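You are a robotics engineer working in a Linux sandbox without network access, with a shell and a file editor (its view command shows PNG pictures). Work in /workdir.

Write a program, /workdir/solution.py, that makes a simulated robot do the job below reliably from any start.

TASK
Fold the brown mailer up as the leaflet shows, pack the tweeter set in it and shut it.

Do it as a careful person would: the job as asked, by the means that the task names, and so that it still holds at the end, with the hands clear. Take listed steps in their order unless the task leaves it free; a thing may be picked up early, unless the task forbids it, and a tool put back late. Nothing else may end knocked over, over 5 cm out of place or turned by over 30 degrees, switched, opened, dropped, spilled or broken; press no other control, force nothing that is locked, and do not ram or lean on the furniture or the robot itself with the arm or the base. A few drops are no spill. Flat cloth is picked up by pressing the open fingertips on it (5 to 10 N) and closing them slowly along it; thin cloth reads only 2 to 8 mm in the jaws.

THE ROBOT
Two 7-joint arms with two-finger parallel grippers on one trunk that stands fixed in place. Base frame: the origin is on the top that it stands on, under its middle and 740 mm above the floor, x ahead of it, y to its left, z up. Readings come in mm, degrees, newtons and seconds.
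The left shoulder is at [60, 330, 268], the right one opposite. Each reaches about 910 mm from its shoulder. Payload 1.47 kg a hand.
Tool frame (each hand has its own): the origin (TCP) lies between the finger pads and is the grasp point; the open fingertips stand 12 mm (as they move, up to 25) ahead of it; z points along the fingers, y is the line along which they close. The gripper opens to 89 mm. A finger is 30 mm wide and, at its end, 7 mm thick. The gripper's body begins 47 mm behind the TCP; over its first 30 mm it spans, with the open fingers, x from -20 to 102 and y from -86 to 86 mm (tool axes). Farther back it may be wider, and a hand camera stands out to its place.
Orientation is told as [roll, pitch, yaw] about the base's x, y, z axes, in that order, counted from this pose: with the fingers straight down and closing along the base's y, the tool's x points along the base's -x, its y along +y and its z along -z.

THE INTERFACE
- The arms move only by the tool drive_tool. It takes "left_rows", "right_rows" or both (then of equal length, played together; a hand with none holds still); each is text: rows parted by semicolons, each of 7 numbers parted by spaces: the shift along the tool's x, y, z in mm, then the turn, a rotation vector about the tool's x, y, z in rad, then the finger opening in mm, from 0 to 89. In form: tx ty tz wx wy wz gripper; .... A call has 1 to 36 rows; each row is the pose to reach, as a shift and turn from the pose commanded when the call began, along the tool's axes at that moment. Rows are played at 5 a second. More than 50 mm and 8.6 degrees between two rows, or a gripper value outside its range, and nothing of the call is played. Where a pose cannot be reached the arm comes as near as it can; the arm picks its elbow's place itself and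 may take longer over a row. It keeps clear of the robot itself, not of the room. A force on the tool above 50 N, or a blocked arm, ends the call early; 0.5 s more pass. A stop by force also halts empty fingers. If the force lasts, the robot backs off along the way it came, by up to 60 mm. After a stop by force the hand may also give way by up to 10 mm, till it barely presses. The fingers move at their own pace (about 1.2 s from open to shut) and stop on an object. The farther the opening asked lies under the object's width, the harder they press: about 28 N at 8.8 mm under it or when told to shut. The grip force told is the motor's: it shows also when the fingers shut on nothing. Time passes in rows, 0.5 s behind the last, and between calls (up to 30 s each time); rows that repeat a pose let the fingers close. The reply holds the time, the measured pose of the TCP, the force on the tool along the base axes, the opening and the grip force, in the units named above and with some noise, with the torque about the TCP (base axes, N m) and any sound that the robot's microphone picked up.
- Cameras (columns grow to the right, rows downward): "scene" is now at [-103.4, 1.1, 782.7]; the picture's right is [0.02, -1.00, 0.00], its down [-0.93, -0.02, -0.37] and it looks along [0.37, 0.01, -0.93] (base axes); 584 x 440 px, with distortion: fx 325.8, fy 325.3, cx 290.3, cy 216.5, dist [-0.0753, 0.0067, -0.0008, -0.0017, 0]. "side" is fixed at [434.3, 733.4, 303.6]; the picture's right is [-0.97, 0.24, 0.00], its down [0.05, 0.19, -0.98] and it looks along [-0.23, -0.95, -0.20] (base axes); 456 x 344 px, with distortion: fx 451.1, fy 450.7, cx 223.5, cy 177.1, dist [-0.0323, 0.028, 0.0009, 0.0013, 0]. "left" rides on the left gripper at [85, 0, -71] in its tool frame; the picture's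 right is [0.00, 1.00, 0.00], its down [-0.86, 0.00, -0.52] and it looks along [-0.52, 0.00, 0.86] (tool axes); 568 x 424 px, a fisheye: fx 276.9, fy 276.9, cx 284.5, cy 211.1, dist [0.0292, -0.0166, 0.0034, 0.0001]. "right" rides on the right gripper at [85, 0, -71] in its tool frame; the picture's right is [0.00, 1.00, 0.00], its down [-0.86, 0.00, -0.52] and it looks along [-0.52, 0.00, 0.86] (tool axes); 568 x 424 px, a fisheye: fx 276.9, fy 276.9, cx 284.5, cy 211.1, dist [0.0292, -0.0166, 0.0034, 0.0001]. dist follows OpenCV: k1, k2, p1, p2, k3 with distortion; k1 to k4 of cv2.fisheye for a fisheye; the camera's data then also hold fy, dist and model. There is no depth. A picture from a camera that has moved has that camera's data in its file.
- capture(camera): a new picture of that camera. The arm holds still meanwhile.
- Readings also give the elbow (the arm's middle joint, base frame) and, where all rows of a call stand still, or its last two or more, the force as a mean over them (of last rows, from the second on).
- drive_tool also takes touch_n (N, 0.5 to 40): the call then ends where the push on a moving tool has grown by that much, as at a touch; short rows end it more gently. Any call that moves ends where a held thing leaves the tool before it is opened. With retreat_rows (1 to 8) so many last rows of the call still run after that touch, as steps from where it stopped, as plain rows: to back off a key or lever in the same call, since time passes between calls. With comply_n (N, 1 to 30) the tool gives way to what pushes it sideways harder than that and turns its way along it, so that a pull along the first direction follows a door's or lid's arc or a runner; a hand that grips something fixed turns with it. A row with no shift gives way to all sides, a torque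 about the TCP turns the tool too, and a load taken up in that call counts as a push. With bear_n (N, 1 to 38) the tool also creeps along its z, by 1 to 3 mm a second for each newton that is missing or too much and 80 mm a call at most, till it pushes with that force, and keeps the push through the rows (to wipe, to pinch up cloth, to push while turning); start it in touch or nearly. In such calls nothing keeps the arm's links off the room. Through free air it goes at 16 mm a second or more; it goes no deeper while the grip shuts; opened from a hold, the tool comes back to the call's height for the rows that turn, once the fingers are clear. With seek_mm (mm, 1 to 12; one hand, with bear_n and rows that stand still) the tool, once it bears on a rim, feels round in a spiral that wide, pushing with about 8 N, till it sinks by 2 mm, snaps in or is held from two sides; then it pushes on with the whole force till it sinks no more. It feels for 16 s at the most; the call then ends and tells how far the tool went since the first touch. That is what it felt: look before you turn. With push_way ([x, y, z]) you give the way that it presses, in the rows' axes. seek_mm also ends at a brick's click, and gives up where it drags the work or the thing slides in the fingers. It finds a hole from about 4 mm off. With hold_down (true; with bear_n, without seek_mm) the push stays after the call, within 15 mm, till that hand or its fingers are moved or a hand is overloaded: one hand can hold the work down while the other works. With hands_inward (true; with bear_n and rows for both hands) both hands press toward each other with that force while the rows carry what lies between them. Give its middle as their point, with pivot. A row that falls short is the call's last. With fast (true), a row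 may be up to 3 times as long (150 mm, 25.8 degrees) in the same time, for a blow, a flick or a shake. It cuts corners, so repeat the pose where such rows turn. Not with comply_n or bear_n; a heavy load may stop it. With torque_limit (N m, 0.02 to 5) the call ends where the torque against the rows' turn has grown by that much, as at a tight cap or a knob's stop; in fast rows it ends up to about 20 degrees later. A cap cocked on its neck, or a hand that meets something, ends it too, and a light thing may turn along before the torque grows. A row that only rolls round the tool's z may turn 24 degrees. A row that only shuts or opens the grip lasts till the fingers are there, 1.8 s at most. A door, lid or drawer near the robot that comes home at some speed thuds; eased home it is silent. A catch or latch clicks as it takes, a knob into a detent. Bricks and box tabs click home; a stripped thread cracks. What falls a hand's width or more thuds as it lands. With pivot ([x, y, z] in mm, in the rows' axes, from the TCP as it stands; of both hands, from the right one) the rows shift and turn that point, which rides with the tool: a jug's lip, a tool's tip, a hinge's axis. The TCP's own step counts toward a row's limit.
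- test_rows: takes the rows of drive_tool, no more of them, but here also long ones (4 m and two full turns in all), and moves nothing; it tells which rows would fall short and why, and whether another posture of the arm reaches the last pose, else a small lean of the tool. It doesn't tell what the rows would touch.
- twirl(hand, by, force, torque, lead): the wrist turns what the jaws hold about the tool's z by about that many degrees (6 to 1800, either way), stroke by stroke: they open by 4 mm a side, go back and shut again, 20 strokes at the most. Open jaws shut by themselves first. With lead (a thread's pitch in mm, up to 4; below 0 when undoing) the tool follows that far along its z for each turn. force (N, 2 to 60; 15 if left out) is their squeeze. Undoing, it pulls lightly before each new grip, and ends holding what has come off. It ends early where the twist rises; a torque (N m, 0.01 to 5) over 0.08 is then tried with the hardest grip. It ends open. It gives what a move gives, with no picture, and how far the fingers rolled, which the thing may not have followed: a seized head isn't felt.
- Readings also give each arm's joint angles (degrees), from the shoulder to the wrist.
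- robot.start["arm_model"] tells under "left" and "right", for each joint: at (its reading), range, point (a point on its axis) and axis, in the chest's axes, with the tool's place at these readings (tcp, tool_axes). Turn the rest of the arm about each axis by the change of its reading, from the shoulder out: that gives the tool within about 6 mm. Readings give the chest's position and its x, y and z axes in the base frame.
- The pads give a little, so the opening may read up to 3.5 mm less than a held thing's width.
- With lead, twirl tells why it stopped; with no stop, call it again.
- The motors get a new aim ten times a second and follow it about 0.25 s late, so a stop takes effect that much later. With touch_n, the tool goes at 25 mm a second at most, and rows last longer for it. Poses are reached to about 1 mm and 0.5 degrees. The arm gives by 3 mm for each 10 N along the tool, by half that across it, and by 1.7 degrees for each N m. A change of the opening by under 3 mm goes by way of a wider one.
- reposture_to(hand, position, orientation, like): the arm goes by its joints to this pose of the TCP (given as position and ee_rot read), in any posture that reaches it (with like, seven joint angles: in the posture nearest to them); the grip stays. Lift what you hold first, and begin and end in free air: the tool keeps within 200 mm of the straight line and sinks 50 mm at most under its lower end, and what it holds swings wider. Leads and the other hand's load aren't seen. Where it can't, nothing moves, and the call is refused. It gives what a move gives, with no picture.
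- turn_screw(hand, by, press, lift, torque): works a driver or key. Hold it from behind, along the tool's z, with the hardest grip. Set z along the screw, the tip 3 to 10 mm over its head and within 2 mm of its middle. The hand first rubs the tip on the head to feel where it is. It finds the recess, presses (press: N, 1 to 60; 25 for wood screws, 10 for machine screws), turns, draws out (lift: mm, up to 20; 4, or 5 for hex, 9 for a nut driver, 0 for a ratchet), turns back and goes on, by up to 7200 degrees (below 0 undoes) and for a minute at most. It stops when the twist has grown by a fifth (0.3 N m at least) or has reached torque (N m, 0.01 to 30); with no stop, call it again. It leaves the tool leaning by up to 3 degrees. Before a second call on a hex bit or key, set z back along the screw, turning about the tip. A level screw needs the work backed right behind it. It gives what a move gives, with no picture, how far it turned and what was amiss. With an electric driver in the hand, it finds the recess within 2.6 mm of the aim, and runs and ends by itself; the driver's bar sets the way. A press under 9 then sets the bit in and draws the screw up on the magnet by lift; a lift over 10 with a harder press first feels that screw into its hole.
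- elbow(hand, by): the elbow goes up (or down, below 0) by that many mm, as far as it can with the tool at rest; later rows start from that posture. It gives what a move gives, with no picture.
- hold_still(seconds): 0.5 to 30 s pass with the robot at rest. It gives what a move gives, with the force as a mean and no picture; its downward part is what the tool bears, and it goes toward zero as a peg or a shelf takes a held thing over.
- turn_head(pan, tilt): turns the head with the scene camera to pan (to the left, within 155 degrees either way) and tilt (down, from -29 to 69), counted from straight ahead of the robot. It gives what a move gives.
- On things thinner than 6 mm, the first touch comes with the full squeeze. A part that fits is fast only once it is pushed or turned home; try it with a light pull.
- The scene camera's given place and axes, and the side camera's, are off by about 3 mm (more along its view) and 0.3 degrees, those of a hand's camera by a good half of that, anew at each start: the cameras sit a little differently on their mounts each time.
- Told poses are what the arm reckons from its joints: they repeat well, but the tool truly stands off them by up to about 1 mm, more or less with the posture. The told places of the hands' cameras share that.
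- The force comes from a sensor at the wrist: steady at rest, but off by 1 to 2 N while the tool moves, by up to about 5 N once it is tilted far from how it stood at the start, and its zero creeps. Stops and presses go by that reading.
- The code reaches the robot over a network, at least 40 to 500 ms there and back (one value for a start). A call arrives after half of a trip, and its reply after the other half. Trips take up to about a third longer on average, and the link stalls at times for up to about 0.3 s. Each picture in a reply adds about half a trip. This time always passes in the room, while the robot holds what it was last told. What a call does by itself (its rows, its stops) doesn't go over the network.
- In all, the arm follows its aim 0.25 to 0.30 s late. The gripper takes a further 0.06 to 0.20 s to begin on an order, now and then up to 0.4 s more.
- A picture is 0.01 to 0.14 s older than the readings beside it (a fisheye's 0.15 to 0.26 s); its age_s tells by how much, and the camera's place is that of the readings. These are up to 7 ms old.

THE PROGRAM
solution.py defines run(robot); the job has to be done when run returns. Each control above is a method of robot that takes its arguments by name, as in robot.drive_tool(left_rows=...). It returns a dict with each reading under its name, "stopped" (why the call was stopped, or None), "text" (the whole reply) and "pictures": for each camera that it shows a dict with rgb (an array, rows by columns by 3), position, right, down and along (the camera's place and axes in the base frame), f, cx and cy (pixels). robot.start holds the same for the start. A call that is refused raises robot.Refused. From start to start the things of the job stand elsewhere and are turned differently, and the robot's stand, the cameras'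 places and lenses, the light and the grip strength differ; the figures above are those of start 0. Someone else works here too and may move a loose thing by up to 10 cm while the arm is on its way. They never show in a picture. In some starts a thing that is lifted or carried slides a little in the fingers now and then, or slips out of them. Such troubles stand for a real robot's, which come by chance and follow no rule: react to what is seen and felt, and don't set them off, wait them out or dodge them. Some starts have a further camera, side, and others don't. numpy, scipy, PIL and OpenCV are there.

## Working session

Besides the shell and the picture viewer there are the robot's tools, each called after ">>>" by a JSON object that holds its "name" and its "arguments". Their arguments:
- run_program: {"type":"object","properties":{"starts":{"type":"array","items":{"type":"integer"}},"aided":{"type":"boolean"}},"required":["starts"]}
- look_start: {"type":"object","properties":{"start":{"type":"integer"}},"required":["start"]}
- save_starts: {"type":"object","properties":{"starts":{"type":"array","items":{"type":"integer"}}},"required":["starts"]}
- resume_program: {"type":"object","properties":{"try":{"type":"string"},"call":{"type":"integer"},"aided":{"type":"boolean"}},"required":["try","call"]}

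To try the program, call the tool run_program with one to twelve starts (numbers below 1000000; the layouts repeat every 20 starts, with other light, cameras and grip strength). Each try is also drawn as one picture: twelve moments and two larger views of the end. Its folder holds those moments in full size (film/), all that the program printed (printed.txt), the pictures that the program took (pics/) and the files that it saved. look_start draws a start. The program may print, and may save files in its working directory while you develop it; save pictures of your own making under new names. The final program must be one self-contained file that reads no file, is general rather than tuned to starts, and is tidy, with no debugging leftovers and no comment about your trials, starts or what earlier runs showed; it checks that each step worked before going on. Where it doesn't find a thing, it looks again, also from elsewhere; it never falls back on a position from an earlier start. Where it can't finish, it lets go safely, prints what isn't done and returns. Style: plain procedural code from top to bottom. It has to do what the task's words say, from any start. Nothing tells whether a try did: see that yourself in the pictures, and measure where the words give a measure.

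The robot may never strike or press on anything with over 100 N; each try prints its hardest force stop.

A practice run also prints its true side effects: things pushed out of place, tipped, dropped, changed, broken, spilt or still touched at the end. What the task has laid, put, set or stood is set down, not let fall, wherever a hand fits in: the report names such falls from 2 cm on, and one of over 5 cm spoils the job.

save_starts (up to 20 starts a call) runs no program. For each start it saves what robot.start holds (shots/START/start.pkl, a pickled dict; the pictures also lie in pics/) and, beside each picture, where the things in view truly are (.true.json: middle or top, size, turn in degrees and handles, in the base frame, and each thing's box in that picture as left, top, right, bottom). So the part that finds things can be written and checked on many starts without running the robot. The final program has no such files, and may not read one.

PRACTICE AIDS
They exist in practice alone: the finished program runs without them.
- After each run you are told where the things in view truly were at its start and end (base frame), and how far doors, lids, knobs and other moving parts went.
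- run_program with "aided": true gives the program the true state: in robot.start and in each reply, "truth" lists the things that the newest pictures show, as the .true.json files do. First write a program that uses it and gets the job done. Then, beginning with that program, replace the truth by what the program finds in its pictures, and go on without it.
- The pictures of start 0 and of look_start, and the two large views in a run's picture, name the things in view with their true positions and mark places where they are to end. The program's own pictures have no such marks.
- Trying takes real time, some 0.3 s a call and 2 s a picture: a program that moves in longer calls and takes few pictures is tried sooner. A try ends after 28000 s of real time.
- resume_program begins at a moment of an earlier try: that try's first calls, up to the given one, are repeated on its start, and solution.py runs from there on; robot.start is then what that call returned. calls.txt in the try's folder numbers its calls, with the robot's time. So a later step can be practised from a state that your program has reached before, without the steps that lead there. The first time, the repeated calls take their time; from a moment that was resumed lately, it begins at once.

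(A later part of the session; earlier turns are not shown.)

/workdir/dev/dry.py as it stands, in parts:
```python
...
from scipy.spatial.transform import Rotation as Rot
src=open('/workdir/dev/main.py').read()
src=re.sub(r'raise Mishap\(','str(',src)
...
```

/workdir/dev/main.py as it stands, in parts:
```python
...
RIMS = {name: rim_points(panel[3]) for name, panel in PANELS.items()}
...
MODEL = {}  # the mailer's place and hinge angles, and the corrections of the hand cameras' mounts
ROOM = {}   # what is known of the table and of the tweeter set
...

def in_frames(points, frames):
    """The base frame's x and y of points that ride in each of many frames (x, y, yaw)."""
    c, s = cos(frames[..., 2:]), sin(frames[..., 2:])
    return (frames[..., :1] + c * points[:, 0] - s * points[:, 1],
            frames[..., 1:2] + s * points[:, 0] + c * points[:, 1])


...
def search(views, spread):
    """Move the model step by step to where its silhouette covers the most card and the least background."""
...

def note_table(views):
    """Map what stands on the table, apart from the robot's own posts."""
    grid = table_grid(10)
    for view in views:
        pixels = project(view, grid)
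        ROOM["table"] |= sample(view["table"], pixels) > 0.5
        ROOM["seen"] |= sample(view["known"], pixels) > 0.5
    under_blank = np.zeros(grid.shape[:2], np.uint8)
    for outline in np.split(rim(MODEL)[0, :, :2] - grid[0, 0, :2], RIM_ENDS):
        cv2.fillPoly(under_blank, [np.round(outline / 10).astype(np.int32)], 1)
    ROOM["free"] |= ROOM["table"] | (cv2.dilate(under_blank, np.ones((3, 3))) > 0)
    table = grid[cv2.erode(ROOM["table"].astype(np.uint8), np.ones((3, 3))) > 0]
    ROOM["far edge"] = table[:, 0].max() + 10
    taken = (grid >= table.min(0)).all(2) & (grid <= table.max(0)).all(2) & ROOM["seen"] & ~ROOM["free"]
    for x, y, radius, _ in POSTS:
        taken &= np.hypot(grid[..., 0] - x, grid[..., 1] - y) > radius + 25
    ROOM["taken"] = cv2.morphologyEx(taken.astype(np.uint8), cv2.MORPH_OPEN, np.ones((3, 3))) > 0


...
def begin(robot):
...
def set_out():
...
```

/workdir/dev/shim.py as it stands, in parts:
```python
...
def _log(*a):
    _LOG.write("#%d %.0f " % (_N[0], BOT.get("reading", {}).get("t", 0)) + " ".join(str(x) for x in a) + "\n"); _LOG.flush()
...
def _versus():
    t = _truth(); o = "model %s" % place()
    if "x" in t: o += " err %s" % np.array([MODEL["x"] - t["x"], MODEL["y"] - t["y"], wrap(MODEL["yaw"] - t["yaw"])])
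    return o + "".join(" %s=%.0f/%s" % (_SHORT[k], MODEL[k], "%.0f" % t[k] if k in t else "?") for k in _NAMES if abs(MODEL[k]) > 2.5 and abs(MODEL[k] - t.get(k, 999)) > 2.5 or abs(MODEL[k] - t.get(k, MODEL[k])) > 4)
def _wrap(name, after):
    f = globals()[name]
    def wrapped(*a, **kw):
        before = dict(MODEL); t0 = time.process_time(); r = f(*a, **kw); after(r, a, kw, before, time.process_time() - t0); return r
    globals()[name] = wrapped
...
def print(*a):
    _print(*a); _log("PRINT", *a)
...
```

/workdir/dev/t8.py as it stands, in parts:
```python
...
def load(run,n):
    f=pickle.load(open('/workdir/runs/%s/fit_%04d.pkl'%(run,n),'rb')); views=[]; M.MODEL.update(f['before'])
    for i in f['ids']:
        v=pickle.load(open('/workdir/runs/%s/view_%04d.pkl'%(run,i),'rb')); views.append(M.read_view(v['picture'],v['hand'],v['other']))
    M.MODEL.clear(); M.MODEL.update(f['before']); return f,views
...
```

```bash
cd /workdir; python3 - <<'E'
from PIL import Image, ImageDraw
fs=['012_left','049_left','075_left','100_left','123_left','144_left']
o=Image.new('RGB',(568*3,424*2))
for i,f in enumerate(fs):
    t=Image.open(f'runs/072_start315/pics/{f}.png').convert('RGB'); ImageDraw.Draw(t).text((3,3),f,fill=(255,255,0))
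    o.paste(t,((i%3)*568,(i//3)*424))
o.save('dev/leaf315b.png')
E
sed -n 80,200p dev/shim.py; cat dev/x20.py; cat dev/p9.py; cat dev/tr dev/sum
```

```text
_Q = []
_wrap("capture", _save_view)
_wrap("refine", lambda r, a, kw, b, dt: _Q.append(round(float(r), 2)))
def _seen(tag):
    def after(r, a, kw, b, dt):
        _log(tag, "q", _Q[:], "%.1fs" % dt, _versus()); _Q.clear()
    return after
_wrap("find_blank", _seen("blank"))
_ASSIST = False
def _looked(r, a, kw, b, dt):
    with open("fit_%04d.pkl" % _N[0], "wb") as f: pickle.dump(dict(ids=[v["id"] for v in a[0]], outcome=a[1], before=b, after=dict(MODEL), truth=_truth()), f)
    _seen("fit" + "".join(v["hand"][0].upper() for v in a[0]))(r, a, kw, b, dt)
    t = _truth()
    if _ASSIST and "x" in t:
        if np.hypot(MODEL["x"] - t["x"], MODEL["y"] - t["y"]) > 4 or any(abs(MODEL[k] - t[k]) > 10 for k in _NAMES if k in t):
            _log("ASSIST"); MODEL.update({k: v for k, v in t.items() if k != "tilt"})
_wrap("fit", _looked)
_wrap("calibrate", lambda *x: (_seen("calib")(*x), _log(np.array([[MODEL["mount", h, i] * (1 if i < 3 else 10) for i in range(6)] for h in HANDS]).ravel())))
_wrap("size_up_table", lambda r, *x: _log("work x", ROOM["work x"], "ahead", ROOM["ahead"], "far edge", ROOM["far edge"]))
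_S = []
_wrap("match_tweeter", lambda r, a, kw, b, dt: _S.append(round(float(r[0]), 2)))
def _tw(r, a, kw, b, dt):
    w = _T.get("tweeter set")
    _log("tweeter", _S[:], "%.1fs" % dt, r, "" if r is None or not w else "err %s" % np.array([r[0] - w["centre"][0], r[1] - w["centre"][1], wrap(2 * (r[2] - w["yaw"])) / 2])); _S.clear()
_wrap("find_tweeter", _tw)
_wrap("plan_drag", lambda r, a, kw, b, dt: _log("drag", *[h[0] + str(np.round(r[h][[0, -1]])) for h in r], "to", _E[-1], "%.1fs" % dt))
_E = []
_wrap("drag_paths", lambda r, a, kw, b, dt: _E.append(a[1][-1]))
_wrap("tweeter_grasp", lambda r, a, kw, b, dt: _log("grasp", r[0], r[1][:, 2], "cam", r[1][:, 0], r[2]))
_print = print
def print(*a):
    _print(*a); _log("PRINT", *a)
_RESUME = None; _STEP = [0]
def _skipping(): return _RESUME is not None and _STEP[0] < _RESUME["step"]
def _restore():
    MODEL.update(_RESUME["MODEL"]); ROOM.update(_RESUME["ROOM"]); BOT.update(aim=dict(_RESUME["aim"]), holder=_RESUME["holder"]); _N[0] = _RESUME["n"]
def _skippable(name):
    f = globals()[name]
    def wrapped(*a, **kw):
        if _skipping(): _restore()
        else: return f(*a, **kw)
    globals()[name] = wrapped
for _n in ("survey", "check_blank", "calibrate", "size_up_table"): _skippable(_n)
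_step = step
def step(what, *a, **kw):
    _STEP[0] += 1
    if _skipping(): return _restore()
    with open("state_%02d.pkl" % _STEP[0], "wb") as f: pickle.dump(dict(step=_STEP[0], n=_N[0], MODEL=MODEL, ROOM=ROOM, aim=BOT["aim"], holder=BOT["holder"]), f)
    _log("== STEP", _STEP[0], what); _TR.write("#%d == STEP %d %s\n" % (_N[0], _STEP[0], what))
    return _step(what, *a, **kw)
_run = run
def run(robot):
    try: _run(_Proxy(robot)); _log("end")
    except Exception: _log(traceback.format_exc()[-900:]); _print(traceback.format_exc()[-300:])

_wrap("slid_in_fingers", lambda r, a, kw, b, dt: _log("slid", r, "%.1fs" % dt, "meant", a[1], a[2], "true", _T.get("tweeter set", {}).get("centre")))
_sl, _tk = slid_in_fingers, take_tweeter
_FORCED = []
def slid_in_fingers(*a):
    r = _sl(*a)
    return np.array(_FORCED.pop(0)) if _FORCED else r
def _run(robot):
    global take_tweeter, withdraw
    begin(robot)
    BOT["aim"]["left"] = (*measured("left"), 35)
    MODEL.update(x=271.8, y=-45.5, yaw=-90, front=90, back=83, lid=-22, flap=59)
    for s in (1, -1):
        up = {("outer", s): 89.5, ("top", s): 80.5, ("inner", s): 98.5, ("back ear", s): 90, ("front ear", s): 90}
        MODEL.update(up); ROOM["fixed"] += up; MODEL["wing", s] = 95
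    ROOM.update({"work x": 270, "far edge": 350, "ahead": 999, "packer": "left", "taken": ROOM["free"].copy(), "tweeter": np.array([269.8, -45.5, -90])})
    _w = withdraw
    def first(hand, routes, opening):
        global take_tweeter, withdraw
        take_tweeter, withdraw = _tk, _w
        return np.array([0, 0, 12.1]), upright((1, 0), (12, 0)), routes[0]
    take_tweeter, withdraw = first, lambda: None
    n = [0]
    def done(): n[0] += 1; return n[0] > 1 and tweeter_packed()
    _FORCED.extend(_PLAN[0])
    step("packing", lambda: pack_tweeter(-1), done, check=check_packing, tries=5)
    for plan in _PLAN[1:]:
        n[0] = 0; _FORCED.extend(plan)
        step("packing", lambda: pack_tweeter(-1), done, check=check_packing, tries=5)
    step("shutting the lid", lambda: shut_lid(-1), lambda: MODEL["back"] + MODEL["lid"] > 172, {"lid": 93, "back": 87, "flap": 86})
_PLAN = [[], [(0, 0, 0), (18, 0, 0)], [(0, 0, 0), (30, 0, 0)]]
# ---------------------------------------------------------------- the job

def step(what, action, done, outcome=None, check=look, tries=3):
    """Do a step till a look at its result shows it done. outcome: the angles that it should leave the hinges at."""
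    for _ in range(tries):
        if done():
            return
        try:
            action()
            if outcome:
                look(outcome)
        except (Mishap, BOT["robot"].Refused) as trouble:
            print("%s: %s; trying again" % (what, trouble))
            for _ in range(3):
                with contextlib.suppress(Mishap, BOT["robot"].Refused):
                    withdraw()
                    check(*(outcome, -40) if outcome else ())
                    break
    if not done():
        raise Unfinished(what)


def begin(robot):
    BOT.update(robot=robot, reading=robot.start, holder=None, clicks=0)
    BOT["aim"] = {hand: (*measured(hand), min(89, max(0, width(hand)))) for hand in HANDS}
    MODEL.update({key: 0.0 for key in PLACE + HINGES})
    MODEL.update({("mount", hand, index): 0.0 for hand in HANDS for index in range(6)})
    ROOM.update({name: np.zeros(table_grid(10).shape[:2], bool) for name in ("table", "free", "seen")},
                awkward=[], balked=[], fixed=[])


def set_out():
    survey()
    ROOM["packer"] = "left" if ROOM["tweeter"][1] > MODEL["y"] else "right"
    step("moving the tweeter set aside", park_tweeter, tweeter_parked, check=check_tweeter, tries=4)
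    check_blank()
    step("bringing the blank within reach", slide_blank, lambda: stands_at(FLAT_STATION), check=check_blank, tries=16)
    calibrate()
    size_up_table()


def fold_up(last):
    """The leaflet's steps in their order. last is the side that is rolled last."""
    step("folding the front wall up", fold_front, lambda: MODEL["front"] > 78,
         {"front": 87, ("front ear", 1): -28, ("front ear", -1): -28})
    step("raising the tuck flap", raise_flap, lambda: MODEL["flap"] > 45, {"flap": 61})
    step("raising the back wall", raise_back, lambda: MODEL["back"] > 45, {"back": 58, "lid": 4, "flap": 2})
    step("setting the back wall upright", lambda: press_back(last), lambda: MODEL["back"] > 80,
         {"back": 88, "lid": 3, "flap": 5, ("back ear", 1): -14, ("back ear", -1): -14})
    for s, (ear, end) in itertools.product((last, -last), (("back ear", 1), ("front ear", -1))):
        step("folding a %s in" % ear, lambda: fold_ear(s, end), lambda: MODEL[ear, s] > 65, {(ear, s): 85})
    for s in (-last, last):
        rolled_up = {("outer", s): 89.5, ("top", s): 80.5, ("inner", s): 98.5,
                     ("back ear", s): 90, ("front ear", s): 90}
        step("rolling a side wall", lambda: roll_side(s), lambda: ROOM.get(("latched", s)) and MODEL["outer", s] > 68,
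             rolled_up, tries=5)
        MODEL.update(rolled_up)
        ROOM["fixed"] += rolled_up
    for s in (last, -last):
        step("folding a wing in", lambda: fold_wing(s), lambda: MODEL["wing", s] > 80, {("wing", s): 95})
    step("folding the tuck flap", lambda: fold_tuck(-last), lambda: MODEL["flap"] > 35,
         {"flap": 59, "lid": -22, "back": 83})


def run(robot):
    begin(robot)
    try:
        set_out()
        side = -SIDE[ROOM["packer"]]
        fold_up(side)
        step("packing the tweeter set", lambda: pack_tweeter(side), tweeter_packed, check=check_packing, tries=5)
        step("shutting the lid", lambda: shut_lid(side), lambda: MODEL["back"] + MODEL["lid"] > 172,
             {"lid": 93, "back": 87, "flap": 86})
        print("The tweeter set is packed and the mailer is shut.")
    except (Unfinished, Mishap, robot.Refused) as trouble:
        print("Not done: %s, and what follows it." % trouble)
        with contextlib.suppress(Mishap, robot.Refused):
            withdraw()
#!/bin/sh
# dev/tr RUN FROM TO [width]
awk -v a=$2 -v b=$3 '{n=substr($1,2)+0} n>=a&&n<=b' /workdir/runs/$1/trace.txt | cut -c1-${4:-230}
#!/usr/bin/env python3
import sys,re,glob
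for r in sys.argv[1:]:
    L=open(r+'/log.txt').read().split('\n'); o=[]; step=''; n=0; drags=0
    for l in L:
        if '== STEP' in l:
            if n>(2 if step in '3 4 5 6 7 9 13 14 15'.split() else 3 if step in('11','12') else 1): o.append('step%s:%dfits'%(step,n))
            step=l.split()[4]; n=0
        if ' drag ' in l: drags+=1
        if ' tweeter [' in l and ('None' in l or float(re.search(r', ([\d.]+)\]',l).group(1))<0.7): o.append(l[:60])
        if ' fit' in l:
            n+=1; q=re.search(r'q \[(.*?)\]',l).group(1); m=re.search(r'err \[(.*?)\]',l)
            e=[float(x) for x in m.group(1).split()] if m else [0,0,0]
            bad=[m for m in re.findall(r'(\w+)=(-?\d+)/(-?\d+)',l) if abs(int(m[1])-int(m[2]))>(13 if m[0] in('rt','lt','LID') else 9)]
            if bad or max(abs(e[0]),abs(e[1]))>3.5 or abs(e[2])>1.6 or ',' in q or float(q)<0.75: o.append('%s s%s q%s %s %s'%(l.split()[0],step,q,e,' '.join('%s=%s/%s'%b for b in bad)))
    T=open(r+'/trace.txt').read().split('\n')
    for l in T:
        if 'its limit' in l or 'REFUSED' in l or 'blocked' in l or 'thud' in l or ('out of reach' in l and 'lift_elbow' not in l): o.append(' '.join(l.split()[:3:2])+' '+re.search(r'(STOP|REFUSED|!).{0,110}',l).group(0))
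    print(r[5:],'drags',drags,*['\n    '+x for x in o])
```

View /workdir/dev/leaf315b.png

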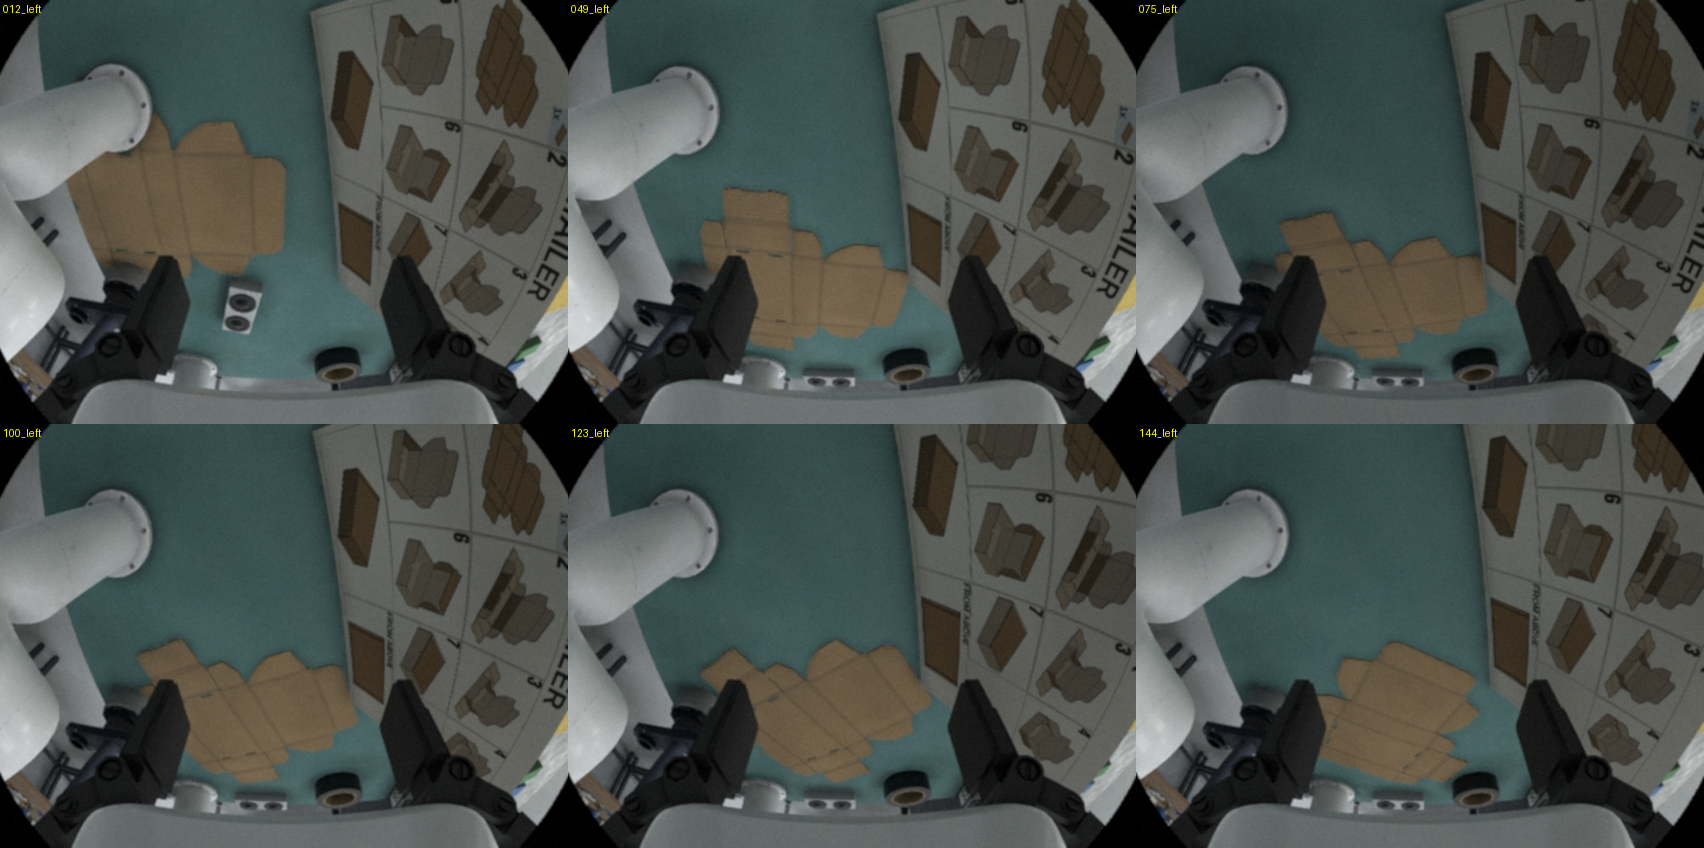

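```bash
cd /workdir; grep -n "FLAT_STATION\|^POSTS\|^RIMS\|^SHUT_HAND\|^OPEN_HAND" -A0 dev/main.py; python3 - <<'E'
import re
s=open('/workdir/dev/main.py').read()
for n in ('stands_at','note_table','map_at','table_grid','in_frames','find_blank','travel','withdraw','rest','drive','go'):
    m=re.search(r'^def %s\(.*?(?=^\S)'%n,s[s.index('def %s('%n):],re.S|re.M) 
    t=s[s.index('def %s('%n):]; e=re.search(r'\n\n\n',t).start(); print(t[:e]+'\n')
E
sed -n '/^POSTS/,/^$/p' dev/main.py; ls dev/x*.py; 
```

```text
23:FLAT_STATION = np.array([208.0, -145.0, 0.0])  # a place (x, y, yaw) where both arms reach the flat blank
--
26:POSTS = np.array([[0, 0, 50, 62], [45, 0, 30, 92], [-15, 0, 25, 900], [60, 330, 63, 20], [60, -330, 63, 20],
--
28:SHUT_HAND = np.array([[0, 0, 10, 17], [0, 0, -25, 30], [0, 0, -70, 52], [0, 0, -135, 52], [0, 0, -200, 45],
--
30:OPEN_HAND = np.vstack([SHUT_HAND, [[0, y * s, z, r] for s in (1, -1) for y, z, r in ((46, 0, 15), (68, -50, 22))]])
--
73:RIMS = {name: rim_points(panel[3]) for name, panel in PANELS.items()}
--
916:    ends = np.array([start + (FLAT_STATION - start) * [u, u, v] + [dx, dy, 0] for u in (1, 0.6, 0.3, 0)
--
921:    overhang = in_frames(np.array([[0, 55]]), ends)[0][:, 0] - max(ROOM["far edge"] - 70, FLAT_STATION[0] + 1)
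922:    cost = np.linalg.norm((ends - FLAT_STATION) * [1, 1, 3], axis=1) + 15 * (swept.max(1) - swept[:, 0])
--
1169:    bring_to(FLAT_STATION)
--
1187:    bring_to(FLAT_STATION)
--
1212:    s, station = (s, side_station(s)) if ROOM["ahead"] > 530 else (1, FLAT_STATION + [0, -5, -15])
--
1511:    step("bringing the blank within reach", slide_blank, lambda: stands_at(FLAT_STATION), check=check_blank, tries=16)
def stands_at(station, mm=13, deg=5):
    return np.linalg.norm(place()[:2] - station[:2]) < mm and abs(wrap(MODEL["yaw"] - station[2])) < deg

def note_table(views):
    """Map what stands on the table, apart from the robot's own posts."""
    grid = table_grid(10)
    for view in views:
        pixels = project(view, grid)
        ROOM["table"] |= sample(view["table"], pixels) > 0.5
        ROOM["seen"] |= sample(view["known"], pixels) > 0.5
    under_blank = np.zeros(grid.shape[:2], np.uint8)
    for outline in np.split(rim(MODEL)[0, :, :2] - grid[0, 0, :2], RIM_ENDS):
        cv2.fillPoly(under_blank, [np.round(outline / 10).astype(np.int32)], 1)
    ROOM["free"] |= ROOM["table"] | (cv2.dilate(under_blank, np.ones((3, 3))) > 0)
    table = grid[cv2.erode(ROOM["table"].astype(np.uint8), np.ones((3, 3))) > 0]
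    ROOM["far edge"] = table[:, 0].max() + 10
    taken = (grid >= table.min(0)).all(2) & (grid <= table.max(0)).all(2) & ROOM["seen"] & ~ROOM["free"]
    for x, y, radius, _ in POSTS:
        taken &= np.hypot(grid[..., 0] - x, grid[..., 1] - y) > radius + 25
    ROOM["taken"] = cv2.morphologyEx(taken.astype(np.uint8), cv2.MORPH_OPEN, np.ones((3, 3))) > 0

def map_at(name, x, y):
    rows, columns = ROOM[name].shape
    return ROOM[name][np.clip(np.round(y / 10 + 56).astype(int), 0, rows - 1),
                      np.clip(np.round(x / 10 + 20).astype(int), 0, columns - 1)]

def table_grid(step, height=0):
    """Points above the table, with x along the columns and y along the rows."""
    return np.stack(np.meshgrid(np.arange(-200, 600, step), np.arange(-560, 560, step), [height]), -1)[:, :, 0]

def in_frames(points, frames):
    """The base frame's x and y of points that ride in each of many frames (x, y, yaw)."""
    c, s = cos(frames[..., 2:]), sin(frames[..., 2:])
    return (frames[..., :1] + c * points[:, 0] - s * points[:, 1],
            frames[..., 1:2] + s * points[:, 0] + c * points[:, 1])

def find_blank(views):
    """Search the whole table for the flat blank."""
    grid = table_grid(5)
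    votes = np.pad(sum(sample(view["vote"], project(view, grid)) for view in views).clip(-1, 1), 56)
    best = (-np.inf,)
    for yaw in range(-180, 180, 4):
        shape = np.zeros((113, 113), np.float32)
        for *_, outline in PANELS.values():
            cv2.fillPoly(shape, [np.round(outline @ rot("z", yaw)[:2, :2].T / 5 + 56).astype(np.int32)], 1)
        _, score, _, (column, row) = cv2.minMaxLoc(cv2.matchTemplate(votes, shape, cv2.TM_CCORR))
        best = max(best, (score, *grid[row, column, :2], yaw))
    MODEL.update(zip(PLACE, map(float, best[1:])))
    return refine(views, {"x": 10, "y": 10, "yaw": 4}, dict(MODEL))

def travel(hand, pose, height=TRAVEL_Z):
    """Go up, across and down to a pose. A long roll would swing the elbow, so it is done by the joints, at the rest."""
    def fly(goal):
        position, tool, opening = aim(hand)
        top = (np.r_[position[:2], max(height, position[2])], tool, opening)
        way = [top, *flight(hand, top, (np.r_[goal[0][:2], max(height, goal[0][2])], *goal[1:])), goal]
        for part in (way[:len(way) // 2], way[len(way) // 2:]) if len(way) > 5 else (way,):
            go(hand, *part, part[-1])
            lift_elbow(hand)

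    other = OTHER[hand]
    if resting(other) and np.linalg.norm((pose[0] - aim(other)[0])[:2]) < 170:
        shift(other, local_way([30, 90 * SIDE[other], 0]))
    now, then = lean_and_roll(hand, aim(hand))[1], lean_and_roll(hand, pose)[1]
    if abs(then - now) > 125:
        if not resting(hand):
            fly(rest_pose(hand, np.clip(now, -140, 140), aim(hand)[2]))
        reposture(hand, rest_pose(hand, np.clip(then, -140, 140)))
    fly(pose)

def withdraw():
    """Bring both hands to rest. The one that holds the mailer down lets go last, and else the lower one."""
    first, second = sorted(HANDS, key=lambda hand: (hand == BOT["holder"], -round(aim(hand)[0][2] / 60)))
    release(first)
    if BOT["holder"] or aim(second)[0][2] < aim(first)[0][2] - 100 and hands_apart() < 200:
        rest(first)
    release(second)
    for hand in freest_first():
        rest(hand)

def rest(hand):
    """Take a hand to its rest, and set its elbow right."""
    with contextlib.suppress(Mishap):
        if not resting(hand):
            travel(hand, rest_pose(hand))
    astray = abs(BOT["reading"][hand + "_joint angles"][2] - 27) + abs(lean_and_roll(hand, aim(hand))[1] - REST_ROLL)
    if astray > 16 or not resting(hand):
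        reposture(hand, rest_pose(hand))

def drive(ways, mm=40, deg=8, loaded=False, **options):
    """Move hands through lists of poses together. Tells whether a touch (touch_n) ended the move.
    After a jolt on the hand that holds the mailer down, that hand presses more lightly and the move goes on."""
    rows = in_steps(ways, mm, deg)
    while left := min(len(way) for way in rows.values()):
        count = min([left, 36] + [index for hand in rows for index, row in enumerate(rows[hand][:36])
                                  if np.linalg.norm(turn_between(aim(hand)[1], row[1])) > 2.8])
        reply = BOT["robot"].drive_tool(**{hand + "_rows": rows_text(hand, rows[hand][:count]) for hand in rows},
                                        **options)
        BOT["reading"] = reply
        BOT["clicks"] += sum(line.count("click") for line in reply["text"].splitlines() if line.startswith("heard"))
        stop = reply["stopped"]
        if not stop:
            for hand in rows:
                BOT["aim"][hand] = rows[hand][count - 1]
                if hand + " hand out of reach" in reply["text"]:
                    short = np.linalg.norm(measured(hand)[0] - aim(hand)[0])
                    if short > 2:
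                        set_aim(hand, *measured(hand))
                    if short > 6:
                        raise Mishap("the %s hand fell %.0f mm short" % (hand, short))
        else:
            touched = "as much as was asked" in stop
            done = 0
            for hand in rows:
                index, BOT["aim"][hand] = nearest_on([aim(hand)] + rows[hand][:count], measured(hand)[0])
                done = max(done, index)
                if not touched:
                    set_aim(hand, *measured(hand))
            if touched:
                return True
            holder = BOT["holder"]
            if holder and "its limit" in stop:
                set_aim(holder, *measured(holder))
            if holder not in rows and "(%s hand): the force" % holder in stop and BOT["hold"] > 12:
                bear(holder, 0.8 * BOT["hold"])
            elif loaded or "held thing left" not in stop:
                raise Mishap(stop.split(";")[0])
            count = min(done + 1, left - 1)
        rows = in_steps({hand: rows[hand][count:] for hand in rows}, 48, 8.5)
    return False

def go(hand, *poses, **options):
    return drive({hand: poses}, **options)

POSTS = np.array([[0, 0, 50, 62], [45, 0, 30, 92], [-15, 0, 25, 900], [60, 330, 63, 20], [60, -330, 63, 20],
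                  [60, 330, 52, 330], [60, -330, 52, 330]], float)
SHUT_HAND = np.array([[0, 0, 10, 17], [0, 0, -25, 30], [0, 0, -70, 52], [0, 0, -135, 52], [0, 0, -200, 45],
                      [93, 0, -82, 24]], float)
OPEN_HAND = np.vstack([SHUT_HAND, [[0, y * s, z, r] for s in (1, -1) for y, z, r in ((46, 0, 15), (68, -50, 22))]])

dev/x1.py
dev/x2.py
dev/x20.py
dev/x3.py
dev/xr.py
```

```bash
cd /workdir; cat > dev/x21.py <<'E'

_O0 = {}
def _others():
    o = ""
    for n, t in _T.items():
        if n.startswith("brown") or n.startswith("tweeter") or "centre" not in t or "trigger" in n: continue
        p = np.array([*t["centre"][:2], t.get("yaw", 0)]); d = p - _O0.setdefault(n, p)
        if np.abs(d).max() > 1.5: o += " %s%s" % (n, d)
    return o
def _planned(r, a, kw, b, dt):
    _log("   now", _versus(), _others())
    with open("plan_%04d.pkl" % _N[0], "wb") as f: pickle.dump(dict(MODEL=MODEL, ROOM=ROOM, T=_T, r=r), f)
_wrap("plan_drag", _planned)
calibrate = lambda: None
def _run(robot):
    begin(robot)
    try: set_out()
    except (Unfinished, Mishap) as e: print("Not done", e)
    _log("   now", _versus(), _others())
    _print("moved:", _others(), "drags", sum(" drag " in l for l in open("log.txt")))
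E
dev/mk dev/x21.py
```

```text
(no output)
```

>>> {"name": "run_program", "arguments": {"starts": [315,316], "aided": true}}

```text
start 315: the program ran to its end; ended at 222 s after 117 calls; force stops 0; side effects: none; picture: runs/073_start315/film.png
truly, at the start (base frame, mm): brown mailer middle [35.0, 170.0, 2.0], turned -91.0 degrees; tweeter set middle [220.0, -44.0, 19.0], turned -104.0 degrees; brown mailer inside top [39.0, 170.0, 3.0], turned -91.0 degrees; leaflet middle [458.0, 246.0, 133.0], turned -80.0 degrees; tape dispenser middle [440.0, 680.0, 36.0], turned -75.0 degrees; brown mailer tuck flap middle [277.0, 166.0, 2.0], turned to -0.0 degrees (shut 90.0, open 0.0); duct tape middle [440.0, -270.0, 24.0], turned -90.0 degrees; brown mailer right lid wing middle [199.0, 61.0, 2.0], turned to 0.0 degrees (shut 90.0, open 0.0); detail spray middle [750.0, -230.0, 172.0], turned 180.0 degrees; detail spray trigger middle [781.0, -230.0, 240.0], turned to -0.0 degrees (shut 0.0, open 20.0); brown mailer lid middle [199.0, 167.0, 2.0], turned to -0.0 degrees (shut 90.0, open 0.0); brown mailer left lid wing middle [202.0, 274.0, 2.0], turned to 0.0 degrees (shut 90.0, open 0.0); brown mailer right back ear middle [114.0, 49.0, 2.0], turned to 0.0 degrees (shut 90.0, open 0.0)
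truly, at the end (base frame, mm): brown mailer middle [204.0, -143.0, 2.0], turned -1.0 degrees; tweeter set middle [243.0, -345.0, 19.0], turned 180.0 degrees; brown mailer inside top [204.0, -139.0, 3.0], turned -1.0 degrees; leaflet middle [464.0, 251.0, 133.0], turned -79.0 degrees; brown mailer right front ear middle [322.0, -227.0, 2.0], turned to 0.2 degrees (shut 90.0, open 0.0); duct tape middle [440.0, -270.0, 24.0], turned -90.0 degrees; brown mailer front wall middle [202.0, -226.0, 2.0], turned to 0.1 degrees (shut 90.0, open 0.0); brown mailer right outer wall middle [329.0, -145.0, 2.0], turned to -0.0 degrees (shut 90.0, open 0.0); brown mailer right wall top middle [359.0, -146.0, 2.0], turned to 0.2 degrees (shut 90.0, open 0.0); brown mailer right inner wall middle [388.0, -146.0, 2.0], turned to 0.0 degrees (shut 90.0, open 0.0); brown mailer tuck flap middle [208.0, 99.0, 2.0], turned to 0.4 degrees (shut 90.0, open 0.0); brown mailer left front ear middle [83.0, -222.0, 2.0], turned to 0.2 degrees (shut 90.0, open 0.0); brown mailer right back ear middle [325.0, -63.0, 2.0], turned to 0.6 degrees (shut 90.0, open 0.0); brown mailer back wall middle [205.0, -60.0, 2.0], turned to 0.0 degrees (shut 90.0, open 0.0); brown mailer left outer wall middle [79.0, -141.0, 2.0], turned to 0.1 degrees (shut 90.0, open 0.0); brown mailer right lid wing middle [313.0, 21.0, 2.0], turned to 0.6 degrees (shut 90.0, open 0.0)
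truly, parts that move: brown mailer tuck flap turns from 90 (shut) to 0 (open) degrees: -0 at the start, -0 to 0.4 on the way, 0.4 at the end; brown mailer right lid wing turns from 90 (shut) to 0 (open) degrees: 0 at the start, 0 to 0.7 on the way, 0.6 at the end; detail spray trigger turns from 0 (shut) to 20 (open) degrees: -0 at the start, -0 to -0 on the way, -0 at the end; brown mailer lid turns from 90 (shut) to 0 (open) degrees: -0 at the start, -0 to 0.1 on the way, -0 at the end; brown mailer left lid wing turns from 90 (shut) to 0 (open) degrees: 0 at the start, 0 to 0.7 on the way, 0.6 at the end; brown mailer right back ear turns from 90 (shut) to 0 (open) degrees: 0 at the start, 0 to 0.6 on the way, 0.6 at the end; brown mailer left back ear turns from 90 (shut) to 0 (open) degrees: 0 at the start, 0 to 0.3 on the way, 0.3 at the end; brown mailer back wall turns from 90 (shut) to 0 (open) degrees: -0 at the start, -0.1 to -0 on the way, 0 at the end
moved:  leaflet[6. 5. 1.] drags 5

start 316: the program ran to its end; ended at 194 s after 102 calls; force stops 1, the hardest at 50 N; side effects: none; picture: runs/073_start316/film.png
truly, at the start (base frame, mm): brown mailer middle [87.0, 169.0, 2.0], turned -88.0 degrees; tweeter set middle [215.0, -81.0, 19.0], turned -6.0 degrees; brown mailer inside top [91.0, 169.0, 3.0], turned -88.0 degrees; leaflet middle [468.0, 142.0, 133.0], turned -94.0 degrees; brown mailer tuck flap middle [329.0, 178.0, 2.0], turned to -0.0 degrees (shut 90.0, open 0.0); brown mailer right lid wing middle [257.0, 69.0, 2.0], turned to 0.0 degrees (shut 90.0, open 0.0); tape dispenser middle [440.0, 680.0, 36.0], turned -75.0 degrees; brown mailer left lid wing middle [248.0, 281.0, 2.0], turned to 0.0 degrees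 (shut 90.0, open 0.0); detail spray trigger middle [781.0, -230.0, 240.0], turned to -0.0 degrees (shut 0.0, open 20.0); duct tape middle [440.0, -270.0, 24.0], turned -90.0 degrees; detail spray middle [750.0, -230.0, 172.0], turned 180.0 degrees; brown mailer lid middle [251.0, 175.0, 2.0], turned to -0.0 degrees (shut 90.0, open 0.0); brown mailer left back ear middle [164.0, 292.0, 2.0], turned to 0.0 degrees (shut 90.0, open 0.0); brown mailer right back ear middle [173.0, 52.0, 2.0], turned to 0.0 degrees (shut 90.0, open 0.0); brown mailer left inner wall middle [80.0, 353.0, 2.0], turned to 0.0 degrees (shut 90.0, open 0.0)
truly, at the end (base frame, mm): brown mailer middle [203.0, -146.0, 2.0], turned -2.0 degrees; tweeter set middle [239.0, -346.0, 19.0], turned 0.0 degrees; brown mailer inside top [203.0, -142.0, 3.0], turned -2.0 degrees; brown mailer right front ear middle [320.0, -231.0, 2.0], turned to 0.1 degrees (shut 90.0, open 0.0); duct tape middle [440.0, -270.0, 24.0], turned -90.0 degrees; leaflet middle [468.0, 142.0, 133.0], turned -94.0 degrees; brown mailer front wall middle [200.0, -228.0, 2.0], turned to 0.0 degrees (shut 90.0, open 0.0); brown mailer right outer wall middle [328.0, -150.0, 2.0], turned to 0.1 degrees (shut 90.0, open 0.0); brown mailer right wall top middle [357.0, -151.0, 2.0], turned to 0.2 degrees (shut 90.0, open 0.0); brown mailer right inner wall middle [387.0, -152.0, 2.0], turned to -0.0 degrees (shut 90.0, open 0.0); brown mailer tuck flap middle [210.0, 96.0, 2.0], turned to 0.4 degrees (shut 90.0, open 0.0); brown mailer right back ear middle [325.0, -68.0, 2.0], turned to 0.5 degrees (shut 90.0, open 0.0); brown mailer left front ear middle [80.0, -223.0, 2.0], turned to 0.1 degrees (shut 90.0, open 0.0); brown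 mailer back wall middle [205.0, -63.0, 2.0], turned to -0.0 degrees (shut 90.0, open 0.0); brown mailer left outer wall middle [78.0, -142.0, 2.0], turned to 0.0 degrees (shut 90.0, open 0.0); brown mailer right lid wing middle [314.0, 17.0, 2.0], turned to 0.6 degrees (shut 90.0, open 0.0)
truly, parts that move: brown mailer tuck flap turns from 90 (shut) to 0 (open) degrees: -0 at the start, -0 to 0.4 on the way, 0.4 at the end; brown mailer right lid wing turns from 90 (shut) to 0 (open) degrees: 0 at the start, 0 to 0.6 on the way, 0.6 at the end; brown mailer left lid wing turns from 90 (shut) to 0 (open) degrees: 0 at the start, 0 to 0.3 on the way, 0.3 at the end; detail spray trigger turns from 0 (shut) to 20 (open) degrees: -0 at the start, -0 to -0 on the way, -0 at the end; brown mailer lid turns from 90 (shut) to 0 (open) degrees: -0 at the start, -0 to -0 on the way, 0 at the end; brown mailer left back ear turns from 90 (shut) to 0 (open) degrees: 0 at the start, 0 to 0.3 on the way, 0.3 at the end; brown mailer right back ear turns from 90 (shut) to 0 (open) degrees: 0 at the start, 0 to 0.5 on the way, 0.5 at the end; brown mailer left inner wall turns from 90 (shut) to 0 (open) degrees: 0 at the start, 0 to 0 on the way, 0 at the end
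moved:  drags 4
```

```bash
cd /workdir; for r in runs/073_*; do echo "== $r"; grep " drag \|   now" $r/log.txt | cut -c1-220; grep "slide_blank" $r/trace.txt | grep -v "^#[0-9]* [0-9.]* travel\|test_rows" | grep "L\[.*R\[\|STOP" | cut -c1-260; done
cat > dev/plotplan.py <<'E'
import sys,pickle,glob,numpy as np,cv2
sys.path.insert(0,'/workdir/dev')
import main as m
tiles=[]
for f in sys.argv[2:]:
    d=pickle.load(open(f,'rb')); R=d['ROOM']; M=d['MODEL']
    img=np.full(R['taken'].shape+(3,),40,np.uint8)
    img[R['seen']]=90; img[R['free']]=(90,140,90); img[R['taken']]=(40,40,220)
    k=4; img=cv2.resize(img,None,fx=k,fy=k,interpolation=cv2.INTER_NEAREST)
    P=lambda x,y:(int((x+205)/10*k),int((y+565)/10*k))
    out=np.vstack([p[::2] for p,_ in m.RIMS.values()])
    x,y=m.in_frames(out,np.array([M['x'],M['y'],M['yaw']]))
    for a,b in zip(x,y): cv2.circle(img,P(a,b),1,(0,255,255),-1)
    for h,p in d['r'].items(): cv2.polylines(img,[np.array([P(q.real,q.imag) for q in p])],False,(255,200,0),2)
    img=np.ascontiguousarray(img[::-1]); cv2.putText(img,f[-22:],(2,12),0,.4,(255,255,255)); tiles.append(img)
while len(tiles)%5: tiles.append(tiles[0]*0)
cv2.imwrite(sys.argv[1],np.vstack([np.hstack(tiles[i:i+5]) for i in range(0,len(tiles),5)]))
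E
python3 dev/plotplan.py dev/plan.png runs/073_start315/plan_*.pkl runs/073_start316/plan_*.pkl
```

```text
== runs/073_start315
#28 49 drag l[160.+200.j 277. -70.j] to [ 248.  -145.   -90.8] 0.5s
#28 49    now model [ 36.  167.  -90.8] err [ 1.  -3.   0.2] 
#39 72 drag l[260.-20.j 144. -6.j] r[100.-120.j 243.-170.j] to [ 139.1 -105.1  -51.8] 0.1s
#39 72    now model [ 135.8  -45.2 -103.7] err [ 1.8 -3.2  0.3] 
#60 111 drag l[300.-60.j 181.-39.j] r[180.-200.j 255.-210.j] to [ 168.  -145.   -12.4] 0.0s
#60 111    now model [ 180.1 -110.   -49.5] err [ 2.1 -3.   0.5]  leaflet[6. 5. 1.]
#80 151 drag l[240.+20.j 226.+30.j] r[180.-200.j 236.-198.j] to [ 208. -145.    0.] 0.0s
#80 151    now model [ 177.3 -142.9  -14.2] err [ 2.3 -2.9  0.8]  leaflet[6. 5. 1.]
#98 186 drag l[160.+40.j 157.+34.j] r[320.-120.j 332.-108.j] to [ 208. -145.    0.] 0.0s
#98 186    now model [ 194.3 -143.9   -5.2] err [ 1.3 -2.9  0.8]  leaflet[6. 5. 1.]
#117 222    now model [ 205.1 -145.1   -0.8] err [ 1.1 -2.1  0.2]  leaflet[6. 5. 1.]
#49 95.5 slide_blank<set_out L[-29.3 -11.7 6.1] F[-1.7 0.2 2.9] g0 R[91.2 116.2 5.8] F[3.5 -4.2 13.7] g0 | M=178,-107,-50
#50 96.9 slide_blank<set_out L[-28.5 -11.6 30.6] F[-0.1 -0.8 -0.5] g0 R[89.4 117.4 27.6] F[-0.2 0.4 0.3] g0 |
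#69 134.4 slide_blank<set_out L[-53.2 31.4 6.1] F[1. 1.5 3.8] g0 R[108.6 -13.7 6. ] F[-0.9 -4.3 13.1] g0 | M=175,-140,-15
#70 136.6 slide_blank<set_out L[-54.7 30.4 29.9] F[-0.7 -0.5 -0.5] g0 R[108.2 -12.5 28.4] F[0.1 0.4 0.2] g0 |
#88 171.9 slide_blank<set_out L[-0.9 165.1 5.6] F[2.9 0.6 8.5] g0 R[53. -33.8 5.6] F[-6.3 -2.6 14.2] g0 | M=193,-142,-6
#89 173.3 slide_blank<set_out L[-5.4 165.8 27. ] F[-0.6 0. -0.5] g0 R[54.7 -32.4 28.3] F[0.3 -0. 0. ] g0 | M=193,-141,-6
#106 206.8 slide_blank<set_out L[-63.9 163.6 5.6] F[0.9 4.6 9.3] g0 R[119.8 55.2 5.9] F[-2.4 -4.2 10.6] g0 | M=203,-143,-1
#107 208.3 slide_blank<set_out L[-66.3 162.6 27.6] F[-0.9 0.1 -0.9] g0 R[120.1 56.2 28.1] F[0.6 -0.1 -0.2] g0 | M=204,-143,-1
== runs/073_start316
#28 49 drag l[240.+240.j 203.+231.j] r[140.+60.j 183.+26.j] to [ 83.3 122.1 -70.6] 0.3s
#28 49    now model [ 83.3 172.1 -88.2] err [-3.7  3.1 -0.2] 
#46 86 drag l[240.+240.j  97.+107.j] r[140.+40.j 226.-78.j] to [ 81.7  -6.6 -35.7] 0.2s
#46 86    now model [ 84.7 124.1 -71.4] err [-3.3  3.1 -0.4] 
#66 125 drag l[180.+160.j 135. +30.j] r[120. -60.j 250.-168.j] to [ 188.8 -128.1    0. ] 0.0s
#66 125    now model [123.5 -49.5 -27.7] err [-6.5  3.5 -0.7] 
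#84 158 drag l[220.+60.j 226.+15.j] r[160.-160.j 232.-213.j] to [ 208. -145.    0.] 0.0s
#84 158    now model [ 165.  -100.4  -13.6] err [ 1.  -2.4  0.4] 
#102 194    now model [ 203.6 -148.    -1.8] err [ 0.6 -2.   0.2] 
#36 71.3 slide_blank<set_out L[-45.7 110. 6. ] F[0.8 2.3 6.4] g0 R[135.4 79.3 5.4] F[-2.9 -5.3 12.9] g0 | M=87,124,-72
#37 72.7 slide_blank<set_out L[-45.9 108.2 28.3] F[0.3 -0.3 -0.2] g0 R[139.3 80.9 26. ] F[0.1 -0. -0.4] g0 | M=88,121,-71
#53 106.9 slide_blank<set_out L[27.2 -8.4 6.4] F[-0.2 -0. 3.2] g0 R[219.5 59.8 5.3] F[-4.4 -1.5 11.9] g0 | M=129,-51,-27
#54 108.4 slide_blank<set_out L[26.2 -8.9 30.4] F[0.3 -0.5 -0.1] g0 R[222.6 58.4 25.6] F[-0.1 0.1 -0.4] g0 | M=130,-53,-27
#74 144.3 slide_blank<set_out L[-52.6 132.2 6.5] F[-0.7 0.3 2.6] g0 q[-12 -16 74 160 48 49 82] R[72.4 -30.7 6. ] F[0.4 0.5 1.8] g0 q[-21 -14 74 159 42 49 78] STOP stopped in row 23 (right hand): the force on the tool passed its limit at 50 N (the readings ar |
#75 145.8 slide_blank<set_out L[-52.2 131.8 31.1] F[-0.7 -0.6 -0.4] g0 R[72.5 -31. 30.7] F[0. 0. -0.4] g0 |
#92 180.1 slide_blank<set_out L[22. 115.6 5.5] F[-1.5 4.2 10. ] g0 R[75.4 -86.1 5.4] F[-4.9 0.7 14.9] g0 | M=202,-145,-2
#93 181.6 slide_blank<set_out L[20.7 114.3 27.4] F[-0.9 -0.4 -0.4] g0 R[75.8 -87. 26.7] F[0. -0.1 -0.3] g0 | M=203,-146,-2
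```

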